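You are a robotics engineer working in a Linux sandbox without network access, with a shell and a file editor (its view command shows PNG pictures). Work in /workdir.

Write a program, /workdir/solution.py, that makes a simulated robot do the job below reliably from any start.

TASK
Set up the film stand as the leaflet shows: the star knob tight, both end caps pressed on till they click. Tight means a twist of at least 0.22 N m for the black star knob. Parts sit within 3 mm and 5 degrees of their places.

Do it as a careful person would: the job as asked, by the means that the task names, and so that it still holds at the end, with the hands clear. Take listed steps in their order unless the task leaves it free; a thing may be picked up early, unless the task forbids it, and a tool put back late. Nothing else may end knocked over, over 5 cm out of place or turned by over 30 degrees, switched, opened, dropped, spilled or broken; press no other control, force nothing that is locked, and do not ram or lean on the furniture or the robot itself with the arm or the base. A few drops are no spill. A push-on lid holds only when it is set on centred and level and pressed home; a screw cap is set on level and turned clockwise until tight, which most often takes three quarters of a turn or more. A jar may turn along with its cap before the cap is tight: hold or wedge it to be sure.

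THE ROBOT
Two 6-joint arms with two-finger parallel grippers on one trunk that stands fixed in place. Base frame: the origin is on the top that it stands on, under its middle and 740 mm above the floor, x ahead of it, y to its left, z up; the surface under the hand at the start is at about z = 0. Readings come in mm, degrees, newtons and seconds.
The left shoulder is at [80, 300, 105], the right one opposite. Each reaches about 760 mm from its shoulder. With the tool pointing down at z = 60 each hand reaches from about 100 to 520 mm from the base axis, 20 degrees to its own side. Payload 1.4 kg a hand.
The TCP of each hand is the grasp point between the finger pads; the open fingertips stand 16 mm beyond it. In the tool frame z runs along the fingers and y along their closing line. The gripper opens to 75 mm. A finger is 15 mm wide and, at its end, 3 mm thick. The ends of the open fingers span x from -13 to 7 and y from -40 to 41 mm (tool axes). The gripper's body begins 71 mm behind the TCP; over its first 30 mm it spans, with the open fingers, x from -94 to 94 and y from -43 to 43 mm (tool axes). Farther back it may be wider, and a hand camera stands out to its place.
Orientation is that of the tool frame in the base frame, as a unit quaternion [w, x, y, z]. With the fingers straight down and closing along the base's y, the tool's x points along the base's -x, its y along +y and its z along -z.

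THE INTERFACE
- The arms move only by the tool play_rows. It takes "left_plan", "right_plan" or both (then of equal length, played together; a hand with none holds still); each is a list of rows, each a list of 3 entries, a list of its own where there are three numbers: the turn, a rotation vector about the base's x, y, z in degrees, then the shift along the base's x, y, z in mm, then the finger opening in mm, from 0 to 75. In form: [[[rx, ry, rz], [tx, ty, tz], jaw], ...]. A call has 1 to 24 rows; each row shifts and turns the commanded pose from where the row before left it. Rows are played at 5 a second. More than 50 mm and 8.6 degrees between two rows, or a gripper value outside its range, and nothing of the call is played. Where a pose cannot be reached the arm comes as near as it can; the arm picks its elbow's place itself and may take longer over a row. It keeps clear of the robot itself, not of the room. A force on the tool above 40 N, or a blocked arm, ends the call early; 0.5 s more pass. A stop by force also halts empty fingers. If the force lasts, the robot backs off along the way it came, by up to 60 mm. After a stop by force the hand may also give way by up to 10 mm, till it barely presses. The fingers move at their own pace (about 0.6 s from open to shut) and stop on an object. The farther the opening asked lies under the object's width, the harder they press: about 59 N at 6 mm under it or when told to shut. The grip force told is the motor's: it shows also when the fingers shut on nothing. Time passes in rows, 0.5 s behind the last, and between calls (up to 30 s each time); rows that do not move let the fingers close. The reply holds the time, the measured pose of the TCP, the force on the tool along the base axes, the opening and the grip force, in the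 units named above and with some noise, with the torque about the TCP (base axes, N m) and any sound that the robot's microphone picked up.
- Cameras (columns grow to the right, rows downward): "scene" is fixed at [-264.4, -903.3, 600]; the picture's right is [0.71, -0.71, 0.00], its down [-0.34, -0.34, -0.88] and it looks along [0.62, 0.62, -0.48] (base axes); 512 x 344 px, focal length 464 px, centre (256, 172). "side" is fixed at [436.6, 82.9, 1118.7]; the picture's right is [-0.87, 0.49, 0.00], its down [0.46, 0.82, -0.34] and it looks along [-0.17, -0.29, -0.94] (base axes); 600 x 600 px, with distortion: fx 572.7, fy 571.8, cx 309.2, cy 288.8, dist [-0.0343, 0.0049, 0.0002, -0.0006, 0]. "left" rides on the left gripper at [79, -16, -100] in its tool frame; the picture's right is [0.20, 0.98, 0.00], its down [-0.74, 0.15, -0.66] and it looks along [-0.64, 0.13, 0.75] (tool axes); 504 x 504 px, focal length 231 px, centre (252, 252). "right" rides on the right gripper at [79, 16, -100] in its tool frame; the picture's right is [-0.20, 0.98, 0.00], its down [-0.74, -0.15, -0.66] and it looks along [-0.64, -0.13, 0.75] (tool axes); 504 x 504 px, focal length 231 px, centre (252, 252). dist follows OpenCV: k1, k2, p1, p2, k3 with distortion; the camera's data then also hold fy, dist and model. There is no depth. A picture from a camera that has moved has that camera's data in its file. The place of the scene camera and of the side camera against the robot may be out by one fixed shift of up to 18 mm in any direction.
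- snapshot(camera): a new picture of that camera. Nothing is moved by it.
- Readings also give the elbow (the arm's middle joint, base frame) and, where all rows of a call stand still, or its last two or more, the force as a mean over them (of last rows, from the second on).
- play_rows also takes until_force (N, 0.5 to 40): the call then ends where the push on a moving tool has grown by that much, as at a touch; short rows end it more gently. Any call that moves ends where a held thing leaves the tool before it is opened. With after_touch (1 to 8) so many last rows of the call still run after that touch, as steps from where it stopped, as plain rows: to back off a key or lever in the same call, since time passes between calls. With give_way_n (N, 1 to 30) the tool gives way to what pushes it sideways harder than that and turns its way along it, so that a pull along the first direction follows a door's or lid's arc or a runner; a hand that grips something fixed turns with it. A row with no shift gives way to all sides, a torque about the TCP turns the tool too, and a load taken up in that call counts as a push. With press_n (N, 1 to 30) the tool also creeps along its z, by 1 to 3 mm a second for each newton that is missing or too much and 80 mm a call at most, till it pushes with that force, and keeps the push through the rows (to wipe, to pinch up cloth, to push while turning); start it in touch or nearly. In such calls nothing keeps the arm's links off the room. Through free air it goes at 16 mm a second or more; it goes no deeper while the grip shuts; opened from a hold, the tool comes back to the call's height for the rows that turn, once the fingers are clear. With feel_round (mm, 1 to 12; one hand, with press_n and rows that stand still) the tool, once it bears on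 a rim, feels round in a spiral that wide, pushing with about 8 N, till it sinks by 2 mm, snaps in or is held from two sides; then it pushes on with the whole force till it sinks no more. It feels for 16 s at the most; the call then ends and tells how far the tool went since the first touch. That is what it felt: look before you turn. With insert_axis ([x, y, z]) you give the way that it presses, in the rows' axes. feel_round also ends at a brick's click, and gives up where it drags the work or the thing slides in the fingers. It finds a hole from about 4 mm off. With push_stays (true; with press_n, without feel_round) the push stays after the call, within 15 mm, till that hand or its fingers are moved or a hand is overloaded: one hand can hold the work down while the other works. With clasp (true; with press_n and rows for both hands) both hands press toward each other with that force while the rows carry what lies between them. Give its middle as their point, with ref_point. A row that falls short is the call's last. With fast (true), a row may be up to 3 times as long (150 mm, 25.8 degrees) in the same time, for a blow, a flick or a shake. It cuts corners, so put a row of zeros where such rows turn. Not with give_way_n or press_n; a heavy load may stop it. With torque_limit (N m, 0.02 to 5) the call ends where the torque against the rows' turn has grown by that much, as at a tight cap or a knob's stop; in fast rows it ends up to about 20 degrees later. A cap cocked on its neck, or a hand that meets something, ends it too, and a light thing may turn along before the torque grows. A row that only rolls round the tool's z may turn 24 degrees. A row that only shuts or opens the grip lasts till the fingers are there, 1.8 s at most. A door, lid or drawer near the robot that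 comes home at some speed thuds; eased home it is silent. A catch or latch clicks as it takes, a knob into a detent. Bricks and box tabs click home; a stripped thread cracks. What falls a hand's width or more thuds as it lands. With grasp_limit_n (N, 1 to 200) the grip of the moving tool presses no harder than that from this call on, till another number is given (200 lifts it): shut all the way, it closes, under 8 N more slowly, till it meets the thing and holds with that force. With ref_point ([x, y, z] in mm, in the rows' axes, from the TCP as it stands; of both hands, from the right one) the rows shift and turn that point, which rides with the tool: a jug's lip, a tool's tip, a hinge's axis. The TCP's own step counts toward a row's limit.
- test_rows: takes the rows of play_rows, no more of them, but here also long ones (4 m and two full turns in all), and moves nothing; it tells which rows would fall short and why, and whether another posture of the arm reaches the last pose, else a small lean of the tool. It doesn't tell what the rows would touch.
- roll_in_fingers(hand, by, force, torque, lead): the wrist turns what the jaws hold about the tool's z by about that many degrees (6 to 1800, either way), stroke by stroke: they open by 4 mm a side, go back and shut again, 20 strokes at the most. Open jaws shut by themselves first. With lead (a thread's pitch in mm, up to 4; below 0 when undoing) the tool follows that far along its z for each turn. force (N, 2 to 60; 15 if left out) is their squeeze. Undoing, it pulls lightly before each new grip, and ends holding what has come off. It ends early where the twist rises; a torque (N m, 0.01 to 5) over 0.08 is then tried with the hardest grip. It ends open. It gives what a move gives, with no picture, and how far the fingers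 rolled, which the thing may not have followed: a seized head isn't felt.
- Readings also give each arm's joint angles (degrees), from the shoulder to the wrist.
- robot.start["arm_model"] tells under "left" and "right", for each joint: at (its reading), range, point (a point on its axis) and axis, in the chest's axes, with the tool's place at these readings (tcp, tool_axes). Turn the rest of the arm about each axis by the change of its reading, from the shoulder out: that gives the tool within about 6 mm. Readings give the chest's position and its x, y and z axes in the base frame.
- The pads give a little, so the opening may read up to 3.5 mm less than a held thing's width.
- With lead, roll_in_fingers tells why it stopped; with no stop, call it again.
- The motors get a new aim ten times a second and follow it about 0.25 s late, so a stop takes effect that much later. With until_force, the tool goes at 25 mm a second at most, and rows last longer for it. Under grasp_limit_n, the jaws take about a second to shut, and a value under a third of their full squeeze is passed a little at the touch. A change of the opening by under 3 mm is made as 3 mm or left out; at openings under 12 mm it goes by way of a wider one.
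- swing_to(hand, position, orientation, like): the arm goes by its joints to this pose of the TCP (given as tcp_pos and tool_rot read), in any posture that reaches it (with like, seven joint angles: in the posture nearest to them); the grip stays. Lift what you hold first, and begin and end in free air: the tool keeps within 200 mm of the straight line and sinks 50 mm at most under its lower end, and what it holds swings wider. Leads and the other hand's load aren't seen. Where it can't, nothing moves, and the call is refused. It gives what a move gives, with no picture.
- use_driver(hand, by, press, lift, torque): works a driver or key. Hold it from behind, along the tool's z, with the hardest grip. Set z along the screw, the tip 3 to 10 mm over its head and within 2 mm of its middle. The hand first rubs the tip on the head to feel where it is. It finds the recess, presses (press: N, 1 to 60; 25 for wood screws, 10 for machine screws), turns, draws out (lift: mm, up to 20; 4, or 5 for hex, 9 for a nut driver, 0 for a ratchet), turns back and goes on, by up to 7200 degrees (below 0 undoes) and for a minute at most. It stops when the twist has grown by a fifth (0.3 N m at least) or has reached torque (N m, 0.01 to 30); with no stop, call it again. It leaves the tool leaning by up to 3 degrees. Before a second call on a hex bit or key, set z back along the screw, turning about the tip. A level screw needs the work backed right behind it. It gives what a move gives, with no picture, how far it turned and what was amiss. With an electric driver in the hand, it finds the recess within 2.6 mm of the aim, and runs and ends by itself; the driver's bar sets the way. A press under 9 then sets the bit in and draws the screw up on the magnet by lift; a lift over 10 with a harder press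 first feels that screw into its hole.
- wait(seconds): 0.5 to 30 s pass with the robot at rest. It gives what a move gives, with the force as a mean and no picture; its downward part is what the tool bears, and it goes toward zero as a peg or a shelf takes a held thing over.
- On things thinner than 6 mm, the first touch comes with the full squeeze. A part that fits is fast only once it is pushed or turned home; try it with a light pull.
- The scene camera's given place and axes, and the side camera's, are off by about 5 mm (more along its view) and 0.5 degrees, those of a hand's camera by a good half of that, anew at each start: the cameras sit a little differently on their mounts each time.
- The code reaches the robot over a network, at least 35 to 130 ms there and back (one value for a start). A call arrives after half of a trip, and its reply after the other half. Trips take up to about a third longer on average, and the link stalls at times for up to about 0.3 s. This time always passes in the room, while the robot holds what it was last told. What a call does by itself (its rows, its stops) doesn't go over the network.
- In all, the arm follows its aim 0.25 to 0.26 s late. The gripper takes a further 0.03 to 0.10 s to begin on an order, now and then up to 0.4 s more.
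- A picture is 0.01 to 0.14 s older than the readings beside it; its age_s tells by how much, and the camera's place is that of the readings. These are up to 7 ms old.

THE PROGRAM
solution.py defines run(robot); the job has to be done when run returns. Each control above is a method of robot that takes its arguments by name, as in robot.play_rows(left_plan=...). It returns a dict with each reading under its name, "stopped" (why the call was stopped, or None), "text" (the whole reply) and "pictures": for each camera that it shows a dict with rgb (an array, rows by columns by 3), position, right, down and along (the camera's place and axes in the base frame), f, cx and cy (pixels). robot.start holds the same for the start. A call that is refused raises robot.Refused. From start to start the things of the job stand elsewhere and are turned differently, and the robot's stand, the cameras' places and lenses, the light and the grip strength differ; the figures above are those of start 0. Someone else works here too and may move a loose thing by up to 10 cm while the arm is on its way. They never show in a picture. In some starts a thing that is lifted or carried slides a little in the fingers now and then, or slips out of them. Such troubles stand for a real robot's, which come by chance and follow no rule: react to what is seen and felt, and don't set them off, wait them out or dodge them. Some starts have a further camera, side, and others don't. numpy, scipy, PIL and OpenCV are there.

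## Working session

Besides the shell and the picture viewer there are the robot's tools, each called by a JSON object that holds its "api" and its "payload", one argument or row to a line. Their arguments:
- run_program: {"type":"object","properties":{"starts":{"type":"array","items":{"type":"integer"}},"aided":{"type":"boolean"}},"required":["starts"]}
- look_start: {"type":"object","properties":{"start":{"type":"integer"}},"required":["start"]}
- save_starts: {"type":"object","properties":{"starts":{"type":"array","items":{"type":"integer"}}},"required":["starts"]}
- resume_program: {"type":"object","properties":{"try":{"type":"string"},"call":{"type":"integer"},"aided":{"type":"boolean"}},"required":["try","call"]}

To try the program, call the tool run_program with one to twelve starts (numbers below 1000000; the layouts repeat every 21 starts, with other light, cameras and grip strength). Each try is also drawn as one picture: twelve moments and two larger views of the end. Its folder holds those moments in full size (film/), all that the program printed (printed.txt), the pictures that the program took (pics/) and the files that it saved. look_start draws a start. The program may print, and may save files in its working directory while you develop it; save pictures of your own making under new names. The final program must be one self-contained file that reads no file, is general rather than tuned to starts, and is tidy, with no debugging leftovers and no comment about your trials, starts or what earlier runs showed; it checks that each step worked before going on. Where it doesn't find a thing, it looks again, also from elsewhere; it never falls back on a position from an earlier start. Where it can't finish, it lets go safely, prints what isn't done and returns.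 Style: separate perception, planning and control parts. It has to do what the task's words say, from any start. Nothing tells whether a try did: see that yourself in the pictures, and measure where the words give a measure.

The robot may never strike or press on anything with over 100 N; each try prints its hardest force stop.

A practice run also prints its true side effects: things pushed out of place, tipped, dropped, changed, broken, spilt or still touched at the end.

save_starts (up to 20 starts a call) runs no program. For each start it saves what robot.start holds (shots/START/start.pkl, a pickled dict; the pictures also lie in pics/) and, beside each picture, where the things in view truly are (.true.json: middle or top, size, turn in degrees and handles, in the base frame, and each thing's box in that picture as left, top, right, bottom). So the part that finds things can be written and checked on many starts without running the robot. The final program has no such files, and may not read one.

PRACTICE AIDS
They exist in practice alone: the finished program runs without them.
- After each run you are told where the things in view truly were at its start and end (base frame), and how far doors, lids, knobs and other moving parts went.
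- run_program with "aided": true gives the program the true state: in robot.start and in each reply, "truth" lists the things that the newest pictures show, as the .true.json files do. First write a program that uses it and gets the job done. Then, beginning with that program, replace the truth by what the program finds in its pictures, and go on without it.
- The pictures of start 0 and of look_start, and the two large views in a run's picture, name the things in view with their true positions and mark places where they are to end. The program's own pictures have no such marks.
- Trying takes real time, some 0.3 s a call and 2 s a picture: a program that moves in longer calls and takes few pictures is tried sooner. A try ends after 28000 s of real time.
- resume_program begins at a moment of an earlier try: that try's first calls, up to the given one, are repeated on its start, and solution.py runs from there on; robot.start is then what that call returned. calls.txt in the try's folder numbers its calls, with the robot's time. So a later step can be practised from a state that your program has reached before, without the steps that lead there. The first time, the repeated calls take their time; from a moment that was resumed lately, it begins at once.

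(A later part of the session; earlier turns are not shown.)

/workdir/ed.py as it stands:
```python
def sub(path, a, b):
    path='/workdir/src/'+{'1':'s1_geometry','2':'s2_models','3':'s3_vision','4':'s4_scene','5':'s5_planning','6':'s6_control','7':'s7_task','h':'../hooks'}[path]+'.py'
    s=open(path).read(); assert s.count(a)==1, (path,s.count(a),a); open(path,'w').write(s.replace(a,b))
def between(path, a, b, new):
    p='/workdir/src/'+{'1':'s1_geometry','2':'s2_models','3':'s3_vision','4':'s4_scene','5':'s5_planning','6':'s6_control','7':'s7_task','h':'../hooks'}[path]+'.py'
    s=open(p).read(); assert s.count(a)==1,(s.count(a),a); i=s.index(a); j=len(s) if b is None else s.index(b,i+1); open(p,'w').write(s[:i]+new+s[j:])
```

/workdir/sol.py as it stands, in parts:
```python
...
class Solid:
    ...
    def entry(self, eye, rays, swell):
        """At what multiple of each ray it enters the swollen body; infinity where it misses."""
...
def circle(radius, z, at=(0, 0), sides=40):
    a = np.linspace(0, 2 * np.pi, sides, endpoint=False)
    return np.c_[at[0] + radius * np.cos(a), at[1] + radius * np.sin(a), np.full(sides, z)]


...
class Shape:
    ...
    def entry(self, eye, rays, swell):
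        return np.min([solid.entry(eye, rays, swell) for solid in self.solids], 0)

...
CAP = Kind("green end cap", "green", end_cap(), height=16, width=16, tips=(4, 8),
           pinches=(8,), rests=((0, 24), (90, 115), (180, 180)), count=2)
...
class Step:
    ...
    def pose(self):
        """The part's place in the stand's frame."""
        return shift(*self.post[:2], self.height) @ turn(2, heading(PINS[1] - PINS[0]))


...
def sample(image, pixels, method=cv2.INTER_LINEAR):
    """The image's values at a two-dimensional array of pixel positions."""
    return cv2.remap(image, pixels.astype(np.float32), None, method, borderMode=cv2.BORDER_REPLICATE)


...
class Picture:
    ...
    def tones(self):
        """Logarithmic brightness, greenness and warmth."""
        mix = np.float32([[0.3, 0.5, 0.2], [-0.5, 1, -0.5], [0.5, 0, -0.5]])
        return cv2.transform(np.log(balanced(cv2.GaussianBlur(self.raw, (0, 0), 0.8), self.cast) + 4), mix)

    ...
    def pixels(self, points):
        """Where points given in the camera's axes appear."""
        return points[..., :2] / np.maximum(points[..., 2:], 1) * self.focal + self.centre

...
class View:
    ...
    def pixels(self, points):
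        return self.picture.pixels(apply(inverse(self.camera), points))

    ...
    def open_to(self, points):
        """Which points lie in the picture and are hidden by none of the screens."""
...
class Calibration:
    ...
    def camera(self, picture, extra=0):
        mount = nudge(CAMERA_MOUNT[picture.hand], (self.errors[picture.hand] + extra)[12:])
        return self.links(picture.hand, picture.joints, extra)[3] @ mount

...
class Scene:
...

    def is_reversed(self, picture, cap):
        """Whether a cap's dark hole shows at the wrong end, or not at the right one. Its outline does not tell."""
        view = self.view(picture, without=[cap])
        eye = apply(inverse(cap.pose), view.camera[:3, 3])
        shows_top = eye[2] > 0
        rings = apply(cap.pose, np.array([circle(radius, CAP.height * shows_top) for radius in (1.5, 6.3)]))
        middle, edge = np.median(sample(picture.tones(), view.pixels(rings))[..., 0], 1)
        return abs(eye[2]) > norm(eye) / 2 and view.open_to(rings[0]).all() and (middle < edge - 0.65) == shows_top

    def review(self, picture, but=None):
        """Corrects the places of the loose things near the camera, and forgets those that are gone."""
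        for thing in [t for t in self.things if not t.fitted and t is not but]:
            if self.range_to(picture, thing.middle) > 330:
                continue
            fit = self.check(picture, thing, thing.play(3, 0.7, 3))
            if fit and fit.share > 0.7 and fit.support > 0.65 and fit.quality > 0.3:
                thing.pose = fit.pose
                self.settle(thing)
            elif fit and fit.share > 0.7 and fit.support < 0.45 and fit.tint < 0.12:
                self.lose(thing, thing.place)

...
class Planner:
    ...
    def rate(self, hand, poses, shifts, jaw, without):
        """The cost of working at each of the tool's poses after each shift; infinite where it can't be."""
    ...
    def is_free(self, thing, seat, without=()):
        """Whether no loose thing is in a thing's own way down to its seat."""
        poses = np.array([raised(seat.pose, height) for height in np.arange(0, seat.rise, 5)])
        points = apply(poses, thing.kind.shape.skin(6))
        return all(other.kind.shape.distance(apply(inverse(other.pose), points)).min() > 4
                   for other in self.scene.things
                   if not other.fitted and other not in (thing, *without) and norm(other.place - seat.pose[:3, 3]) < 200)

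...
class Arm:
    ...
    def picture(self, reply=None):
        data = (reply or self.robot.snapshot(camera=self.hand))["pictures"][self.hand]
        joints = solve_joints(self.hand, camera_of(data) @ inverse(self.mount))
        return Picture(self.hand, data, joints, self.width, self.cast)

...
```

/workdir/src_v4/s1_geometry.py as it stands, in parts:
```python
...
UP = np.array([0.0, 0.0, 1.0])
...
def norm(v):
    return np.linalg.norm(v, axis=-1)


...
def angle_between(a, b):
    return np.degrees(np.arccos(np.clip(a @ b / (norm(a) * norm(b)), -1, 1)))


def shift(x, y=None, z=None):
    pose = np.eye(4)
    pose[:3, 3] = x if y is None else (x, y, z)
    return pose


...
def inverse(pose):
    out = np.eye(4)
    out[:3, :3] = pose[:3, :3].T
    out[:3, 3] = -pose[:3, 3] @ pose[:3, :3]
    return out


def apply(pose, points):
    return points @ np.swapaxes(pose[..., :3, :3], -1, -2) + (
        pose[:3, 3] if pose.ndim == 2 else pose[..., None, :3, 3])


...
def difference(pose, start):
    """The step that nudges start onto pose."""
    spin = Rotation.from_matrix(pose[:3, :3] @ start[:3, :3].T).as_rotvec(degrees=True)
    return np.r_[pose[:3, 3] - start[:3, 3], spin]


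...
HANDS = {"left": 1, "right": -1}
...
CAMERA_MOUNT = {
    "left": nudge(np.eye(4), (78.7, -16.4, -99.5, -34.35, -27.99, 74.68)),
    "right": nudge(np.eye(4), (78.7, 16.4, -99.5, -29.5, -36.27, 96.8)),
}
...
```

```bash
cd /workdir; cat src/s5_planning.py | head -300
```

```text
# ======================================================================================
# Planning: grips, free ways and places to set things down
# ======================================================================================

def perch(yaw, roll):
    """A drawn-in posture in which the hand is high above everything."""
    return vec(yaw, -25, 88, 86, 0, roll)


def nearest_hand(point):
    return min(HANDS, key=lambda hand: norm(arm_base(hand) - point))


@dataclass
class Grip:
    """The tool's pose in a held thing's frame.

    Where there is no room to come square to a thing, the closing fingers turn it clockwise by `skew`.
    """
    pose: np.ndarray
    cost: float
    skew: float = 0.0


def grips(tips, tilts, asides=(0,), skews=(0,)):
    """Grips from above, with the fingertips at a height over the thing's foot."""
    for tilt, aside, skew in itertools.product(tilts, asides, skews):
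        pose = tool_pose(np.zeros(3), 0, tilt)
        on_axis, *corners = apply(pose, np.array([(1 + tilt / 15, 0, 16), (-4.4, 0, 16), (6, 0, 16)]))
        pose = shift(aside - on_axis[0], 0, tips - min(corner[2] for corner in corners)) @ pose
        yield Grip(pose, ((tilt - 8) / 14) ** 2 + abs(skew) / 8, skew)


def pinches(thing, height, angle):
    """Grips that turn a thing to an angle from upright: the hand leans one way to take it and the other to leave it."""
    spin = turn(2, thing.kind.symmetry / 2 * (45 < thing.angle < 135))
    depth = 12.5 if thing.kind.width < 20 else 11
    for tilt, way in itertools.product(range(-42, 69, 4), (1, -1)):
        after = tilt + way * (thing.angle - angle)
        if -42 <= after <= 68 and (thing.angle - angle > 20 or tilt % 3 == 0):
            pose = spin @ tool_pose(UP * height, 0, tilt + way * thing.angle) @ shift(-1, 0, -depth)
            yield Grip(pose, ((tilt - 8) / 25) ** 2 + ((after - 8) / 25) ** 2)


def touches():
    """Poses of the shut hand with its fingertips on the origin. To lean far, it rolls its camera to the side."""
    for tilt, roll in ((8, 0), (24, 0), (40, 0), (55, 0), (60, 90), (60, -90), (68, 90), (68, -90)):
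        pose = tool_pose(np.zeros(3), 0, tilt) @ turn(2, roll)
        tips = apply(pose, fingers(0).corners[fingers(0).corners[:, 2] > 15])
        yield shift(-tips[tips[:, 2] < tips[:, 2].min() + 0.1].mean(0)) @ pose


def grip_groups(thing, seat):
    """Groups of grips for taking a thing to a seat, the handier ones first."""
    kind, angle, groups = thing.kind, angle_between(seat.pose[:3, 2], UP), []
    usual, high = kind.tips
    steep = (8, 24, 32) if seat.on_post else (8, 24, 40, 43, 46, 49, 51, 53, 55)
    if angle < 1:
        groups += [grips(usual, range(0, steep[2] + 1, 8)), [*grips(high, steep), *grips(usual, (-8, -16, -24, -32))]]
    if angle < 1 and kind is TIE_BAR:
        groups += [grips(usual, range(-16, 33, 8), asides=(-22, 22)),
                   grips(usual, (-8, 16, *steep[:5]), skews=(-36, -24, -12, 12, 24, 36))]
    if thing.angle > 45 and kind is TIE_BAR:
        on_edge = shift(0, kind.width / 2, kind.height / 2) @ turn(0, 90)
        groups += [[replace(grip, pose=on_edge @ grip.pose) for grip in grips(15, range(-16, 41, 8))]]
    if thing.angle > 5 and not seat.on_post:
        groups += [pinches(thing, height, angle) for height in kind.pinches]
    return groups


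def release_angles(kind, below=360):
    """Angles from upright at which to let go of a thing so that it comes to lie in a rest below some angle."""
    return [angle for rest, most in kind.rests if rest < below for angle in np.unique(np.linspace(rest, most, 3))]


def arm_balls(links):
    """Centres and radii of balls that cover an arm down to its gripper."""
    centres = [apply(link, np.array(balls, float)[:, :3]) for link, balls in zip(links, ARM_BALLS)]
    return np.concatenate(centres, -2), vec(*(ball[3] for balls in ARM_BALLS for ball in balls))


@lru_cache(maxsize=None)
def hand_points(hand, jaw):
    """Points on the hand in the tool's frame, each with the room that it wants round it."""
    parts = ((fingers(jaw).skin(4), 0), (palm(jaw).skin(10), 3), (hand_camera(hand).skin(10), 5))
    return np.vstack([points for points, _ in parts]), np.concatenate([[room] * len(points) for points, room in parts])


@dataclass(eq=False)
class Load:
    """A thing in a hand, its pose in the tool's frame and how wide it is between the fingers."""
    thing: Thing
    pose: np.ndarray
    width: float = 0.0


@dataclass
class Option:
    """A pose of the tool at which it takes or leaves a thing, reached in a straight line from `away`."""
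    cost: float
    pose: np.ndarray
    away: np.ndarray


@dataclass
class Seat:
    """Where a thing is to go: from `rise` above, let go at most `slide` above, with room to turn by `twist`."""
    pose: np.ndarray
    rise: float = 30.0
    slide: float = 0.0
    twist: float = 0.0
    on_post: bool = False


@dataclass
class Transfer:
    cost: float
    hand: str
    thing: Thing
    grip: Grip
    seat: Seat
    pick: Option
    place: Option


@dataclass
class Drag:
    hand: str
    touch: Option
    move: np.ndarray


def cheapest(ways):
    return min(filter(None, ways), key=lambda way: way.cost, default=None)


@dataclass
class Planner:
    """Plans for one arm at a time, while the other is at rest."""
    scene: Scene
    least_gap: float = 2.5  # round the hand where it takes or leaves a thing
    foreseen: tuple = ()  # things to reckon with that are not there yet
    rests: dict = field(default_factory=lambda: {hand: perch(0, 0) for hand in HANDS})
    failed_picks: list = field(default_factory=list)

    PICK_LIFT, TRAVEL_HEIGHT, DRAG, FREE_ROOMS = 50, 85, 50, (14, 6, 6)

    @property
    def calibration(self):
        return self.scene.calibration

    @property
    def tighter(self):
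        """The same planner with less of a margin."""
        return replace(self, least_gap=self.least_gap - 1.5)

    def choose_rests(self):
        """An idle arm turns as far outward as the wall and the leaflet let it."""
        for hand, outward in HANDS.items():
            postures = np.array([perch(outward * yaw, 0) for yaw in range(0, 61, 10)])
            free = np.logical_and.accumulate(self.gaps(hand, postures, 75) > 50)
            self.rests[hand] = postures[max(0, free.sum() - 1)]

    # ---------------------------------------------------------------- room round the arm

    def gaps(self, *args, **options):
        return self.rooms(*args, **options).min(0)

    def rooms(self, hand, joints, jaw, load=None, without=(), close=False):
        """The room round the arm in each posture: to the things and to itself, to the other arm and to the pole.

        Close work may come right down to what lies under it.
        """
        links = self.calibration.links(hand, joints)
        local, wanted = hand_points(hand, round(jaw))
        if load:
            skin = apply(load.pose, load.thing.kind.shape.skin(6))
            local, wanted = np.vstack([local, skin]), np.r_[wanted, np.ones(len(skin))]
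        centres, radii = arm_balls(links)
        points = np.concatenate([apply(links[3], local), centres[:, 4:]], 1).astype(np.float32)
        wanted = np.r_[wanted, radii[4:] + 5]
        lowest = (points[..., 2] - wanted).min(1)
        gaps = np.where(close & (lowest > 1), 50.0, lowest)
        gaps = np.minimum(gaps, (self.scene.wall_distance(points) - wanted - 10).min(1))
        low, high = points.min(1) - 90, points.max(1) + 90
        for solid, pose in self.scene.solids(without, self.foreseen):
            corners = apply(pose, solid.corners)
            first, last = corners.min(0), corners.max(0)
            rows = np.flatnonzero(np.all((high > first) & (low < last), 1) & ~(close & (lowest > last[2] + 1)))
            beyond = np.maximum(first - points[rows], points[rows] - last).max(-1) - wanted
            row, column = np.nonzero(beyond < 25)
            distance = solid.distance(apply(inverse(pose), points[rows[row], column])) - wanted[column]
            np.minimum.at(gaps, rows[row], np.maximum(distance, beyond[row, column]))
        own = norm(points[:, :len(local), None] - centres[:, None, :4]) - radii[:4]
        return np.array([np.minimum(gaps, own.min((1, 2)) - 5), self.gaps_to_other_arm(hand, points, wanted),
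                         self.gaps_as_read(hand, joints, jaw)])

    def gaps_as_read(self, hand, joints, jaw):
        """The robot keeps its hand off its pole by the readings, not by where the hand truly is."""
        tools, gaps = forward(hand, joints), np.full(len(joints), np.inf)
        near = norm(tools[:, :2, 3]) < 180
        if near.any():
            gaps[near] = ROBOT_POLE.distance(apply(tools[near], hand_points(hand, round(jaw))[0][::2])).min(1) + 3
        return gaps

    def gaps_to_other_arm(self, hand, points, wanted):
        other = next(other for other in HANDS if other != hand)
        links = self.calibration.links(other, self.rests[other])
        centres, radii = arm_balls(links)
        centres = np.vstack([centres[1:], apply(links[3], np.array([(-35, 0, -50), (79, 0, -100)]))])
        step = np.r_[0:points.shape[1] - 11:12, points.shape[1] - 11:points.shape[1]]
        return (norm(points[:, step, None] - centres) - wanted[step, None] - np.r_[radii[1:], 90, 45] - 25).min((1, 2))

    def route(self, hand, start, goal, jaw, load=None, without=()):
        """Postures that lead the arm to the goal through free air, high above the table if it can be; or None."""
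        ends = np.array([start, goal])
        end_rooms, end_places = self.rooms(hand, ends, jaw, load, without)[:, None], forward(hand, ends)[:, :3, 3]
        height = self.TRAVEL_HEIGHT + 16 + (load.thing.kind.tips[0] if load else 0)
        random = np.random.default_rng(0)

        def free(a, b, climb):
            line = np.linspace(a, b, int(np.abs(b - a).max() / 2.5) + 2)
            offsets = forward(hand, line)[:, None, :3, 3] - end_places
            floor = np.minimum(height, (end_places[:, 2] + climb * norm(offsets[..., :2])).min(1) - 4)
            if climb and np.any(offsets[:, 0, 2] + end_places[0, 2] < floor):
                return False
            wanted = np.minimum(self.FREE_ROOMS, (end_rooms - 1.5 + 0.15 * np.maximum(norm(offsets) - 40, 0)).min(2).T)
            return np.all(self.rooms(hand, line, jaw, load, without).T >= wanted)

        def exits(joints, climb, scatter):
            tool = self.calibration.tool(hand, joints)
            lifts = [UP * 35, UP * 80] + list(random.normal(UP * 25, (40, 40, 20), (6 * scatter, 3)))
            ways = [[joints]] + [[joints, self.calibration.joints(hand, shift(lift) @ tool)] for lift in lifts]
            ways = [way for way in ways if np.isfinite(way).all() and free(way[0], way[-1], climb)]
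            for way, share in itertools.product(list(ways), (0.3, 0.6, 1.0)):
                high = way[-1] + share * (perch(joints[0], joints[5]) - way[-1])
                ways.append(way + [within_limits(hand, high + scatter * random.normal(0, (12, 9, 12, 15, 9, 25)), 1)])
            return [way for way in ways if np.isfinite(way).all() and free(*([joints] + way)[-2:], climb)]

        if free(start, goal, 0.6):
            return [goal]
        for climb, scatter in ((0.6, 0), (0, 0), (0, 1), (0, 1), (0, 2)):
            pairs = itertools.product(exits(start, climb, scatter), exits(goal, climb, scatter))
            for out, back in sorted(pairs, key=lambda p: np.abs(np.diff(p[0] + p[1][::-1], axis=0)).max(1).sum())[:40]:
                if free(out[-1], back[-1], climb):
                    return out[1:] + back[::-1]
        return None

    # ---------------------------------------------------------------- grips

    def rate(self, hand, poses, shifts, jaw, without):
        """The cost of working at each of the tool's poses after each shift; infinite where it can't be."""
        shifted = np.array([poses] * len(shifts))
        shifted[..., :3, 3] += np.reshape(shifts, (len(shifts), -1, 3))
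        joints = self.calibration.joints(hand, shifted)
        reached = np.isfinite(joints).all(-1) & np.isfinite(joints[-1]).all(-1)
        costs = np.full(reached.shape, np.inf)
        if reached.any():
            joints = joints[reached]
            gaps = self.gaps(hand, joints, jaw, without=without, close=True)
            low, high = JOINT_LIMITS[hand]
            strain = np.maximum(0, 1 - np.minimum(joints - low, high - joints) / 10).sum(1)
            cost = 16 / np.clip(gaps, 1, 16) + strain + np.abs(joints[:, 4]) / 60 + np.abs(joints[:, 5]) / 200
            costs[reached] = np.where(gaps > self.least_gap, cost, np.inf)
        return costs

    def rate_picks(self, hand, thing, poses, aways, without=()):
        """The cost of taking a thing at each of the tool's poses; the camera has to see it on the way down."""
        shifts = [share * aways for share in (0, 0.28, 0.6, 1)]
        costs = self.rate(hand, poses, shifts, thing.kind.opening, (thing, *without)).max(0)
        near = [t for t in [self.scene.stand] + self.scene.things
                if t not in (thing, *without) and norm(t.place - thing.place) < 220]
        points = thing.inside
        for k in np.flatnonzero(np.isfinite(costs)):
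            eye, shown = (poses[k] @ CAMERA_MOUNT[hand])[:3, 3] + aways[k], np.ones(len(points), bool)
            for other in near:
                shown &= other.kind.shape.entry(
                    apply(inverse(other.pose), eye), (points - eye) @ other.pose[:3, :3], 2.0) > 1
            costs[k] += 5 * (1 - shown.mean()) if shown.mean() > 0.35 else np.inf
            failures = sum(norm(difference(poses[k], pose)) < 20 for pose in self.failed_picks)
            costs[k] += 8 * failures if failures < 2 else np.inf
        return costs

    def is_free(self, thing, seat, without=()):
        """Whether no loose thing is in a thing's own way down to its seat."""
        poses = np.array([raised(seat.pose, height) for height in np.arange(0, seat.rise, 5)])
        points = apply(poses, thing.kind.shape.skin(6))
        return all(other.kind.shape.distance(apply(inverse(other.pose), points)).min() > 4
                   for other in self.scene.things
                   if not other.fitted and other not in (thing, *without) and norm(other.place - seat.pose[:3, 3]) < 200)

    def pick(self, hand, thing, grip, without=()):
        """The best way to take a thing with a grip, or None. A slanting approach keeps square to the closing line."""
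        poses, outward = [], direction(bearing(hand, thing.middle))
        for end in thing.ends:
            first = 0 if thing.kind.symmetry else heading((UP + 0.01 * outward) @ end[:3, :3])
            poses += list(end @ turn(2, first + np.arange(0, 360, thing.kind.symmetry or 15)) @ grip.pose)
        poses = np.array(poses)
```

```bash
cd /workdir; cat src/s5_planning.py | tail -n +301; cat src/s6_control.py
```

```text
        poses = turned(poses[(np.abs(poses[:, 2, 1]) < 0.52) & (poses[:, 2, 2] < -0.35)], thing.middle, grip.skew)
        for back in (0, 45) if len(poses) else ():
            level = np.cross(poses[:, :3, 1], UP)
            aways = UP * self.PICK_LIFT - back * level * (level @ outward)[:, None]
            costs = self.rate_picks(hand, thing, poses, aways, without) + 8 * np.abs(poses[:, 2, 1])
            if np.isfinite(costs).any():
                return Option(costs.min() + back / 10, poses[costs.argmin()], aways[costs.argmin()])
        return None

    def place(self, hand, thing, hold, seat, without=()):
        """The best way to bring a thing to its seat while the tool has the pose `hold` in its frame, or None."""
        kind = thing.kind
        poses = seat.pose @ turn(2, np.arange(0, 360, 180 if kind is TIE_BAR else 15)) @ hold
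        if seat.pose[2, 2] < 0.9999:
            poses = turned(poses[poses[:, 2, 2].argmin()], Thing(kind, seat.pose).middle, np.arange(0, 360, 15))
        drops = np.arange(0, seat.slide + 1, 5.0)
        heights = np.r_[drops, np.linspace(drops[-1], seat.rise + 2, 5)[1:]]
        costs = self.rate(hand, poses, np.outer(heights, UP), kind.opening, (thing, *without))
        turns = [np.roll(costs, step, 1) for step in range(round(seat.twist / 15) + 1)]
        costs[:-1] = np.max(turns, 0)[:-1]
        costs = np.maximum.accumulate(costs[::-1])[::-1][:len(drops)] + drops[:, None] / 8
        if not np.isfinite(costs).any():
            return None
        drop, best = np.unravel_index(costs.argmin(), costs.shape)
        return Option(costs[drop, best], raised(poses[best], drops[drop]), UP * (seat.rise - drops[drop]))

    def transfer(self, thing, seat, without=()):
        """The best way for one hand to take a thing to its seat, or None."""
        if not self.is_free(thing, seat, without):
            return None
        for group in grip_groups(thing, seat):
            ways = []
            for hand, grip in itertools.product(HANDS, group):
                pick = self.pick(hand, thing, grip, without)
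                place = pick and self.place(hand, thing, grip.pose, seat, without)
                if place:
                    ways.append(Transfer(pick.cost + place.cost + grip.cost, hand, thing, grip, seat, pick, place))
            for way in sorted(ways, key=lambda way: way.cost)[:5]:
                if self.is_passable(way, without):
                    return way
        return None

    def above(self, hand, option):
        """The posture from which an option's straight approach begins."""
        return self.calibration.joints(hand, shift(option.away) @ option.pose, margin=-1.0)

    def is_passable(self, way, without):
        """Whether the arm can get from its rest to the thing, and with the thing to its seat."""
        hand, thing = way.hand, way.thing
        first, second = self.above(hand, way.pick), self.above(hand, way.place)
        return (self.route(hand, self.rests[hand], first, thing.kind.opening, without=without) and self.route(
            hand, first, second, thing.kind.width, Load(thing, inverse(way.grip.pose)), (thing, *without)))

    # ---------------------------------------------------------------- detours

    def free_seats(self, thing, hands, angle=0):
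        """Bare places amid the things and the robot's feet, those first that are roomy, handy and away from its pole."""
        scene, rest = self.scene, thing.kind.resting(angle)
        cells = scene.cells[::4, ::4][ndimage.binary_erosion(scene.bare, iterations=3)[::4, ::4]]
        solids = scene.solids([thing])
        known = np.vstack([apply(pose, solid.corners) for solid, pose in solids])
        planes = ConvexHull(known[known[:, 2] < 15, :2]).equations
        cells = cells[(cells[:, :2] @ planes[:, :2].T + planes[:, 2]).max(1) < -40]
        room = np.min([solid.distance(apply(inverse(pose), cells + 5 * UP)) for solid, pose in solids], 0)
        room -= norm(apply(rest, thing.kind.shape.corners)[:, :2]).max()
        costs = 100 / np.clip(room, 1, 100) + sum(
            ((norm(cells - arm_base(hand) * (1, 1, 0)) - 370) / 110) ** 2 for hand in hands)
        costs += np.maximum(0, 220 - cells[:, 0]) / 20
        costs[(room < 20) | (cells[:, 0] < 110)] = np.inf
        while np.isfinite(costs).any():
            cell = cells[costs.argmin()]
            costs[norm(cells - cell) < 50] = np.inf
            between = np.mean([bearing(hand, cell) for hand in hands])
            for yaw in (between + 90, between)[:1 + (thing.kind is TIE_BAR)]:
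                yield Seat(shift(cell) @ turn(2, yaw) @ rest)

    def parking(self, thing, seat=None, without=()):
        """A transfer to a free place on the table, from which the thing can go on to its seat if one is given."""
        hands = [nearest_hand(thing.place), nearest_hand((seat or thing).pose[:3, 3])]
        ways = []
        stops = (stop for stop in self.free_seats(thing, hands) if norm(stop.pose[:3, 3] - thing.place) > 60)
        for stop in itertools.islice(stops, 12):
            second = seat and self.transfer(Thing(thing.kind, stop.pose), seat, (thing, *without))
            first = (second or not seat) and self.transfer(thing, stop, without)
            if first:
                ways.append(replace(first, cost=first.cost + (second.cost + 1.5 if second else 0)))
            if len(ways) == 3:
                break
        return cheapest(ways)

    def righting(self, thing, without=()):
        """A transfer that leaves a fallen thing upright, or where it tips into a rest that is nearer to upright."""
        for angle in release_angles(thing.kind, below=thing.angle - 20):
            for stop in itertools.islice(self.free_seats(thing, [nearest_hand(thing.place)], angle), 5):
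                way = self.transfer(thing, stop, without)
                if way:
                    return way
        return None

    def relaying(self, thing, without=()):
        """A transfer of a fallen thing to where it lies handy for being righted."""
        angle = min((rest for rest, _ in thing.kind.rests), key=lambda rest: abs(rest - thing.angle))
        for stop in itertools.islice(self.free_seats(thing, [nearest_hand(thing.place)], angle), 6):
            way = self.transfer(thing, stop, without)
            if way and self.righting(Thing(thing.kind, stop.pose), (thing, *without)):
                return way
        return None

    def next_transfer(self, things, seat=None):
        """What to do next to get one of the things to the seat, or else to a free place: move it or clear its way."""
        def best(without=()):
            fallen = [thing for thing in things if thing.angle > 20]
            direct = cheapest(self.transfer(thing, seat, without) for thing in things if seat)
            if direct and direct.pick.cost < 5:
                return direct
            return (cheapest([direct] + [self.parking(thing, seat, without) for thing in things if thing.angle < 45])
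                    or cheapest(self.righting(thing, without) for thing in fallen)
                    or cheapest(self.relaying(thing, without) for thing in fallen))

        def nearness(other):
            return min(norm(other.place - it.pose[:3, 3]) for it in [seat] + things if it)

        way = best()
        for other in sorted((t for t in self.scene.loose() if t not in things), key=nearness)[:3]:
            way = way or (best([other]) and self.parking(other))
        return way

    def drag(self, thing):
        """A way to pull a low thing toward a free place with the shut fingertips on its top, or None.

        A thing that would roll out from under them is pushed from behind instead.
        """
        def room(move):
            return self.scene.clearance(thing, move + 3 * UP)

        corners = apply(thing.pose, thing.kind.shape.corners)
        top, rolls = vec(*thing.middle[:2], corners[:, 2].max()), 45 < thing.angle < 135 and thing.kind is not TIE_BAR
        stops = itertools.islice(self.free_seats(thing, [nearest_hand(thing.place)]), 30)
        moves = [direction(heading(stop.pose[:3, 3] - top)) * self.DRAG for stop in stops if np.ptp(corners[:, 2]) < 58]
        moves = [move for move in moves if min(room(move * k / 5) for k in range(1, 6)) > min(room(0), 2.5) - 0.5]
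        for move, touch in itertools.product(sorted(moves, key=lambda move: -min(room(move), 30)), touches()):
            ahead, low = move / self.DRAG, UP * (15 - top[2] if rolls else 3)
            poses = shift(top - rolls * (((top - corners) @ ahead).max() + 7) * ahead) @ turn(2, np.arange(0, 360, 15))
            shifts = [35 * UP + move / 2, low, low + move / 2, low + move]
            costs = np.array([self.rate(hand, poses @ touch, shifts, 0, [thing]).max(0) for hand in HANDS])
            side, best = np.unravel_index(costs.argmin(), costs.shape)
            if np.isfinite(costs).any():
                return Drag(list(HANDS)[side], Option(costs.min(), poses[best] @ touch, shifts[0]), move)
        return None

    def can_take(self, thing):
        tries = itertools.product(itertools.chain(*grip_groups(thing, Seat(thing.pose))), HANDS)
        return any(self.pick(hand, thing, grip, self.scene.loose()) for grip, hand in tries)

    def gets_hemmed_in(self, thing):
        """Whether the steps before a thing's own would take away the room that a hand needs to take it."""
        turn_of_thing = max(k for k, step in enumerate(STEPS) if step.kind is thing.kind)
        stack = tuple(Thing(step.kind, self.scene.stand.pose @ step.pose) for step in STEPS[:turn_of_thing])
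        return any(not replace(now, foreseen=stack).can_take(thing) and now.can_take(thing)
                   for now in (self, replace(self, least_gap=6)))

    def precaution(self):
        """A transfer that gets a part into the open before the growing stack hems it in, or None."""
        for thing in self.scene.loose():
            way = not thing.stay and self.gets_hemmed_in(thing) and self.next_transfer([thing])
            if way:
                return way
            thing.stay = True
        return None

    def set_aside(self, hand, joints, load):
        """A way to put a held thing on a free place, as upright as can be, or None."""
        for angle in release_angles(load.thing.kind):
            for stop in itertools.islice(self.free_seats(load.thing, [hand], angle), 10):
                place = self.place(hand, load.thing, inverse(load.pose), replace(stop, slide=5))
                if place and self.route(hand, joints, self.above(hand, place), load.width, load):
                    return place
        return None

    # ---------------------------------------------------------------- looking

    def lookouts(self, hand):
        """Postures high above the table from which to look for things."""
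        postures = np.array([(yaw, *stretch, 0, roll) for yaw in range(-90, 91, 18) for roll in (-108, -60, 60, 108)
                             for stretch in ((-25, 88, 86), (0, 80, 75), (20, 60, 70))], float)
        return postures[self.gaps(hand, postures, 75) > 20]

    def close_ups(self, hand, thing):
        """Postures just above a thing from which to look at it."""
        poses = [tool_pose(vec(*thing.middle[:2], height), bearing(hand, thing.middle), tilt) @ turn(2, roll)
                 for height in thing.middle[2] + vec(65, 100, 140) for tilt in (0, 20, 40) for roll in range(-100, 101, 40)]
        postures = self.calibration.joints(hand, np.array(poses))
        postures = postures[np.isfinite(postures).all(1)]
        return postures[self.gaps(hand, postures, 75) > 15] if len(postures) else postures

    def best_views(self, pictures, points, weights, without=()):
        """Orders pictures not yet taken by how much they would show of the weighted points."""
        def rough(picture):
            local = apply(inverse(self.calibration.camera(picture)), points)
            pixels = picture.pixels(local)
            return (picture.inside(pixels, 20) & (pixels[:, 1] < 270)) @ (weights / np.maximum(norm(local), 280) ** 2)

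        return sorted(sorted(pictures, key=rough)[-12:], key=lambda p: -self.scene.sight(p, points, without) @ weights)

    def best_close_ups(self, pictures, thing, earlier):
        """Orders pictures not yet taken by how large and steeply they would show a thing, and from how new a side."""
        def line_of_sight(picture):
            return self.calibration.camera(picture)[:3, 3] - thing.middle

        def worth(picture):
            shown = self.scene.view(picture, [thing]).open_to(thing.inside).mean()
            novelty = min([40] + [angle_between(line_of_sight(picture), line_of_sight(other)) for other in earlier])
            return shown ** 2 * novelty * line_of_sight(picture)[2] / norm(line_of_sight(picture)) ** 2

        return sorted(pictures, key=worth)[:-13:-1]


# ======================================================================================
# Control: moving one arm
# ======================================================================================

class Stuck(Exception):
    """The job can't be finished."""


class Setback(Exception):
    """A step did not go as planned; it may be tried again after a fresh look."""


def pose_of(position, rotation):
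    pose = shift(vec(*position))
    pose[:3, :3] = rotation.as_matrix()
    return pose


def camera_of(data):
    return pose_of(data["position"], Rotation.from_matrix(np.array([data["right"], data["down"], data["along"]]).T))


class Arm:
    """Moves one arm. All moves start from the readings, so that what the joints give is made up."""

    def __init__(self, robot, hand, calibration):
        self.robot, self.hand, self.calibration = robot, hand, calibration
        self.load, self.clicked = None, False
        self.read(robot.start)
        self.jaw, self.lens = self.width, robot.start["pictures"][hand]
        self.mount, self.cast = inverse(self.reading) @ camera_of(self.lens), colour_cast(self.lens["rgb"])

    def read(self, reply):
        w, x, y, z = reply[f"{self.hand}_tool_rot"]
        self.reading = pose_of(reply[f"{self.hand}_tcp_pos"], Rotation.from_quat([x, y, z, w]))
        self.joints = solve_joints(self.hand, self.reading)
        self.width, self.twist = reply[f"{self.hand}_gripper_width"], reply[f"{self.hand}_moment"][2]
        self.clicked |= any(sound in reply["text"] for sound in ("snap", "click"))
        self.stopped = reply.get("stopped")

    @property
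    def tool(self):
        return self.calibration.tool(self.hand, self.joints)

    def picture(self, reply=None):
        data = (reply or self.robot.snapshot(camera=self.hand))["pictures"][self.hand]
        joints = solve_joints(self.hand, camera_of(data) @ inverse(self.mount))
        return Picture(self.hand, data, joints, self.width, self.cast)

    def blank_picture(self, joints):
        """Stands in for the picture that the camera would take in another posture."""
        return Picture(self.hand, self.lens, joints, self.width)

    def send(self, rows, **options):
        try:
            self.read(self.robot.play_rows(**{f"{self.hand}_plan": rows}, **options))
        except self.robot.Refused as refusal:
            raise Setback(f"a move of the {self.hand} arm was refused ({refusal})") from refusal

    def play(self, poses, rest=1, start=None, **options):
        """Plays rows through poses as the readings give them. Tells whether nothing stopped it.

        A hand that is held by the work names its own start: what it gives way by must not be made up.
        The elbow is moved the more slowly the more it is stretched.
        """
        rows, still = [], [[0, 0, 0], [0, 0, 0], float(min(self.jaw, 75))]
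        poses = np.array([self.reading if start is None else start] + poses)
        elbows = np.nan_to_num(solve_joints(self.hand, poses)[:, 2])
        for k in range(1, len(poses)):
            step, (least, most) = difference(poses[k], poses[k - 1]), sorted(elbows[k - 1:k + 1])
            parts = int(max(norm(step[:3]) / 49, norm(step[3:]) / 8.5, (most - least) / max(1.5, least / 5 - 4.8))) + 1
            rows += [[(step[3:] / parts).tolist(), (step[:3] / parts).tolist(), still[2]]] * parts
        rows += [still] * rest
        for first in range(0, len(rows), 24):
            self.send(rows[first:first + 24], **options)
            stopped = self.stopped
            if self.load and self.width < self.load.width - 4:
                self.send([still] * 3)
                self.load.width = self.width
                if self.width < 5:
                    raise Setback(f"the {self.load.thing.kind.name} slipped out of the fingers")
            if stopped:
                return False
        return True

    def follow(self, postures):
        """Goes through free air from posture to posture, more slowly with a load. Backs off where it falls short."""
        poses, stride = [self.reading], 28.0 if self.load else 42.0
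        for a, b in zip([self.joints] + postures, postures):
            line = forward(self.hand, np.linspace(a, b, 60))
            steps = np.abs([difference(after, before) for before, after in zip(line, line[1:])])
            length = np.r_[0, np.cumsum(np.maximum(norm(steps[:, :3]) / stride, norm(steps[:, 3:]) / 8))]
            shares = np.interp(np.linspace(0, length[-1], int(length[-1]) + 2), length, np.linspace(0, 1, 60))
            poses += list(forward(self.hand, a + np.r_[shares[1:], 1][:, None] * (b - a)))
        if not self.play(poses[1:], rest=0):
            raise Setback(f"the {self.hand} arm was stopped on its way")
        if norm(self.reading[:3, 3] - poses[-1][:3, 3]) > 15:
            self.play([], rest=4)
        if norm(self.reading[:3, 3] - poses[-1][:3, 3]) > 20:
            reached = np.argmin([norm(difference(pose, self.reading)) for pose in poses])
            self.play(poses[:max(reached, 1)][:-4:-1])
            raise Setback(f"the {self.hand} arm fell short")

    def reaches(self, pose):
        return np.isfinite(self.calibration.joints(self.hand, pose, margin=-1.0)).all()

    def as_read(self, pose):
        if not self.reaches(pose):
            raise Setback(f"a pose is out of the {self.hand} arm's reach")
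        return forward(self.hand, self.calibration.joints(self.hand, pose, margin=-1.0))

    def glide(self, pose, stride=15.0, **options):
        """Moves the tool straight to a true pose. Tells whether nothing stopped it."""
        step = difference(self.as_read(pose), self.reading)
        count = int(max(norm(step[:3]) / stride, norm(step[3:]) / 6)) + 1
        return self.play([nudge(self.reading, step * k / count) for k in range(1, count + 1)], **options)

    def leave(self, away, **options):
        """Shifts the tool by a vector, or by as much of it as the arm can."""
        poses = [shift(share * away) @ self.tool for share in np.linspace(1, 0.05, 20)]
        pose = next(filter(self.reaches, poses), None)
        if pose is not None:
            self.glide(pose, **options)

    def trace(self, poses, **options):
        """Moves the tool through true poses. Tells whether nothing stopped it."""
        return self.play([self.as_read(pose) for pose in poses], **options)

    def press(self, force, **options):
        self.play([], rest=8, press_n=force, insert_axis=[0, 0, -1], **options)

    def grip(self, jaw):
        self.jaw = jaw
        self.play([], rest=2)
```

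```bash
cd /workdir; cat > /tmp/e.py <<'EOF'
from ed import *
between('4','    def is_reversed(','    def review(','''    def is_reversed(self, picture, cap):
        """Whether a cap's dark hole shows at the wrong end, or not at the right one. Its outline does not tell.

        Seen straight on, the hole's bottom is as bright as the closed end.
        """
        view = self.view(picture, without=[cap])
        slant = angle_between(apply(inverse(cap.pose), view.camera[:3, 3]), UP)
        rings = apply(cap.pose, np.array([circle(radius, CAP.height * (slant < 90)) for radius in (1.5, 6.3)]))
        middle, edge = np.median(sample(picture.tones(), view.pixels(rings))[..., 0], 1)
        return view.open_to(rings[0]).all() and (slant < 60 if middle < edge - 0.65 else 120 < slant < 152)

''')
between('5','    def rate_picks(','    def is_free(','''    def rate_sights(self, hand, thing, poses, without=()):
        """The cost of what hides a thing from the camera at each of the tool's poses; infinite if too much does."""
        near = [t for t in [self.scene.stand] + self.scene.things
                if t not in (thing, *without) and norm(t.place - thing.place) < 220]
        points, hidden = thing.inside, np.zeros((len(poses), len(thing.inside)), bool)
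        for (k, eye), other in itertools.product(enumerate((poses @ CAMERA_MOUNT[hand])[:, :3, 3]), near):
            rays = (points - eye) @ other.pose[:3, :3]
            hidden[k] |= other.kind.shape.entry(apply(inverse(other.pose), eye), rays, 2.0) <= 1
        return np.where(hidden.mean(1) < 0.65, 5 * hidden.mean(1), np.inf)

    def rate_picks(self, hand, thing, poses, aways, without=()):
        """The cost of taking a thing at each of the tool's poses; the camera has to see it on the way down."""
        shifts = [share * aways for share in (0, 0.28, 0.6, 1)]
        costs = self.rate(hand, poses, shifts, thing.kind.opening, (thing, *without)).max(0)
        for k in np.flatnonzero(np.isfinite(costs)):
            failures = sum(norm(difference(poses[k], pose)) < 20 for pose in self.failed_picks)
            costs[k] += self.rate_sight(hand, thing, shift(aways[k]) @ poses[k], without)
            costs[k] += 8 * failures if failures < 2 else np.inf
        return costs

''')
between('5','    def rate_sights(','    def rate_picks(','''    def rate_sight(self, hand, thing, tool, without=()):
        """The cost of what hides a thing from the camera at a pose of the tool; infinite if too much does."""
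        eye, points = (tool @ CAMERA_MOUNT[hand])[:3, 3], thing.inside
        shown = np.ones(len(points), bool)
        for other in [self.scene.stand] + self.scene.things:
            if other not in (thing, *without) and norm(other.place - thing.place) < 220:
                rays = (points - eye) @ other.pose[:3, :3]
                shown &= other.kind.shape.entry(apply(inverse(other.pose), eye), rays, 2.0) > 1
        return 5 * (1 - shown.mean()) if shown.mean() > 0.35 else np.inf

''')
sub('5','''            side, best = np.unravel_index(costs.argmin(), costs.shape)
            if np.isfinite(costs).any():
                return Drag''','''            for side, k in np.argwhere(np.isfinite(costs)):
                costs[side, k] += self.rate_sight(list(HANDS)[side], thing, shift(shifts[0]) @ poses[k] @ touch)
            side, best = np.unravel_index(costs.argmin(), costs.shape)
            if np.isfinite(costs).any():
                return Drag''')
EOF
python /tmp/e.py; python build.py; sed -n 1,172p src/s1_geometry.py; cat ed.py
```

```text
"""Sets up the film stand as its leaflet shows.

Units are millimetres, degrees, newtons and seconds; a pose is a 4 x 4 matrix.
The file has six parts: geometry, models, perception, planning, control and the task.
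"""
import itertools
from contextlib import contextmanager
from dataclasses import dataclass, field, replace
from functools import lru_cache, partial

import cv2
import numpy as np
from scipy import ndimage
from scipy.cluster.vq import kmeans, vq
from scipy.linalg import block_diag
from scipy.spatial import ConvexHull
from scipy.spatial.transform import Rotation


# ======================================================================================
# Geometry and the arms' kinematics
# ======================================================================================

UP = np.array([0.0, 0.0, 1.0])


def vec(*values):
    return np.array(values, float)


def norm(v):
    return np.linalg.norm(v, axis=-1)


def wrap(angle, period=360.0):
    return (angle + period / 2) % period - period / 2


def heading(v):
    return np.degrees(np.arctan2(v[1], v[0]))


def direction(yaw):
    return vec(np.cos(np.radians(yaw)), np.sin(np.radians(yaw)), 0)


def angle_between(a, b):
    return np.degrees(np.arccos(np.clip(a @ b / (norm(a) * norm(b)), -1, 1)))


def shift(x, y=None, z=None):
    pose = np.eye(4)
    pose[:3, 3] = x if y is None else (x, y, z)
    return pose


def turn(axis, angle):
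    """A rotation about the x (0), y (1) or z (2) axis; many at once for many angles."""
    a = np.radians(angle)
    pose = np.zeros(np.shape(a) + (4, 4))
    i, j = (axis + 1) % 3, (axis + 2) % 3
    pose[..., axis, axis] = pose[..., 3, 3] = 1
    pose[..., i, i] = pose[..., j, j] = np.cos(a)
    pose[..., j, i] = np.sin(a)
    pose[..., i, j] = -np.sin(a)
    return pose


def inverse(pose):
    out = np.eye(4)
    out[:3, :3] = pose[:3, :3].T
    out[:3, 3] = -pose[:3, 3] @ pose[:3, :3]
    return out


def apply(pose, points):
    return points @ np.swapaxes(pose[..., :3, :3], -1, -2) + (
        pose[:3, 3] if pose.ndim == 2 else pose[..., None, :3, 3])


def nudge(pose, step):
    """Shifts a pose by step[:3] and turns it about its origin by the vector step[3:]."""
    out = pose.copy()
    out[:3, :3] = cv2.Rodrigues(np.radians(np.asarray(step[3:], float)))[0] @ pose[:3, :3]
    out[:3, 3] += step[:3]
    return out


def difference(pose, start):
    """The step that nudges start onto pose."""
    spin = Rotation.from_matrix(pose[:3, :3] @ start[:3, :3].T).as_rotvec(degrees=True)
    return np.r_[pose[:3, 3] - start[:3, 3], spin]


def raised(pose, height):
    return shift(0, 0, height) @ pose


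def turned(pose, axis, angles):
    """A pose turned clockwise by an angle, or by each of many, about the upright line through a point."""
    return shift(axis) @ turn(2, -angles) @ shift(-axis) @ pose


def spread(*sigmas):
    return np.diag(np.square(vec(*sigmas)))


HANDS = {"left": 1, "right": -1}
UPPER_ARM, FOREARM, WRIST = 264.0, vec(245, 0, 60), 74.0
TCP_FROM_WRIST = vec(44, 0, 166.4)
POINTING_DOWN = np.diag([-1.0, 1.0, -1.0, 1.0])
# The elbow is kept some degrees from its end: at full stretch the hand strays from where it is read.
JOINT_LIMITS = {
    "left": (vec(-173, -88, 31, -88, -88, -118), vec(148, 118, 175, 88, 88, 118)),
    "right": (vec(-148, -88, 31, -88, -88, -118), vec(173, 118, 175, 88, 88, 118)),
}
CAMERA_MOUNT = {
    "left": nudge(np.eye(4), (78.7, -16.4, -99.5, -34.35, -27.99, 74.68)),
    "right": nudge(np.eye(4), (78.7, 16.4, -99.5, -29.5, -36.27, 96.8)),
}


def arm_base(hand):
    return vec(60, 300 * HANDS[hand], 105)


def bearing(hand, point):
    return heading(point - arm_base(hand))


def tool_pose(point, yaw, tilt):
    """The tool at a point, its closing line level, its fingers leaning by tilt toward yaw."""
    return shift(point) @ turn(2, yaw) @ turn(1, -tilt) @ POINTING_DOWN


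def link_poses(hand, joints):
    """Poses of the upper arm, forearm, wrist and tool; the joints may be many sets."""
    q = np.moveaxis(np.asarray(joints, float), -1, 0)
    upper = shift(arm_base(hand)) @ turn(2, q[0]) @ shift(20, 0, 0) @ turn(1, q[1])
    fore = upper @ shift(0, 0, UPPER_ARM) @ turn(1, q[2] - 90)
    wrist = fore @ shift(FOREARM) @ turn(1, q[3] - 90) @ shift(0, 0, -WRIST)
    tool = wrist @ turn(0, q[4]) @ turn(2, q[5]) @ POINTING_DOWN @ shift(TCP_FROM_WRIST)
    return upper, fore, wrist, tool


def forward(hand, joints):
    return link_poses(hand, joints)[3]


def solve_joints(hand, poses):
    """The joints for one pose or many; NaN where the arm is too short."""
    rot = poses[..., :3, :3]
    wrist = poses[..., :3, 3] - rot @ TCP_FROM_WRIST - arm_base(hand)
    yaw = np.arctan2(wrist[..., 1], wrist[..., 0])
    m = turn(2, -np.degrees(yaw))[..., :3, :3] @ rot @ POINTING_DOWN[:3, :3]
    pitch = np.arctan2(m[..., 0, 2], m[..., 2, 2])
    out = norm(wrist[..., :2]) - 20 + WRIST * np.sin(pitch)
    up = wrist[..., 2] + WRIST * np.cos(pitch)
    fore = norm(FOREARM)
    cosine = (out ** 2 + up ** 2 - UPPER_ARM ** 2 - fore ** 2) / (2 * UPPER_ARM * fore)
    bend = np.arccos(np.where(np.abs(cosine) < 1, cosine, np.nan))
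    shoulder = np.arctan2(out, up) - np.arctan2(fore * np.sin(bend), UPPER_ARM + fore * np.cos(bend))
    elbow = bend + np.arctan2(FOREARM[2], FOREARM[0])
    return np.degrees(np.stack([
        yaw, shoulder, elbow, pitch + np.pi - shoulder - elbow,
        np.arcsin(np.clip(-m[..., 1, 2], -1, 1)), np.arctan2(m[..., 1, 0], m[..., 1, 1])], -1))


def within_limits(hand, joints, margin):
    """The joints, or NaN where one of them comes within the margin of its end."""
    low, high = JOINT_LIMITS[hand]
    return np.where(np.all((joints > low + margin) & (joints < high - margin), -1)[..., None], joints, np.nan)
def sub(path, a, b):
    path='/workdir/src/'+{'1':'s1_geometry','2':'s2_models','3':'s3_vision','4':'s4_scene','5':'s5_planning','6':'s6_control','7':'s7_task','h':'../hooks'}[path]+'.py'
    s=open(path).read(); assert s.count(a)==1, (path,s.count(a),a); open(path,'w').write(s.replace(a,b))
def between(path, a, b, new):
    p='/workdir/src/'+{'1':'s1_geometry','2':'s2_models','3':'s3_vision','4':'s4_scene','5':'s5_planning','6':'s6_control','7':'s7_task','h':'../hooks'}[path]+'.py'
    s=open(p).read(); assert s.count(a)==1,(s.count(a),a); i=s.index(a); j=len(s) if b is None else s.index(b,i+1); open(p,'w').write(s[:i]+new+s[j:])
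```

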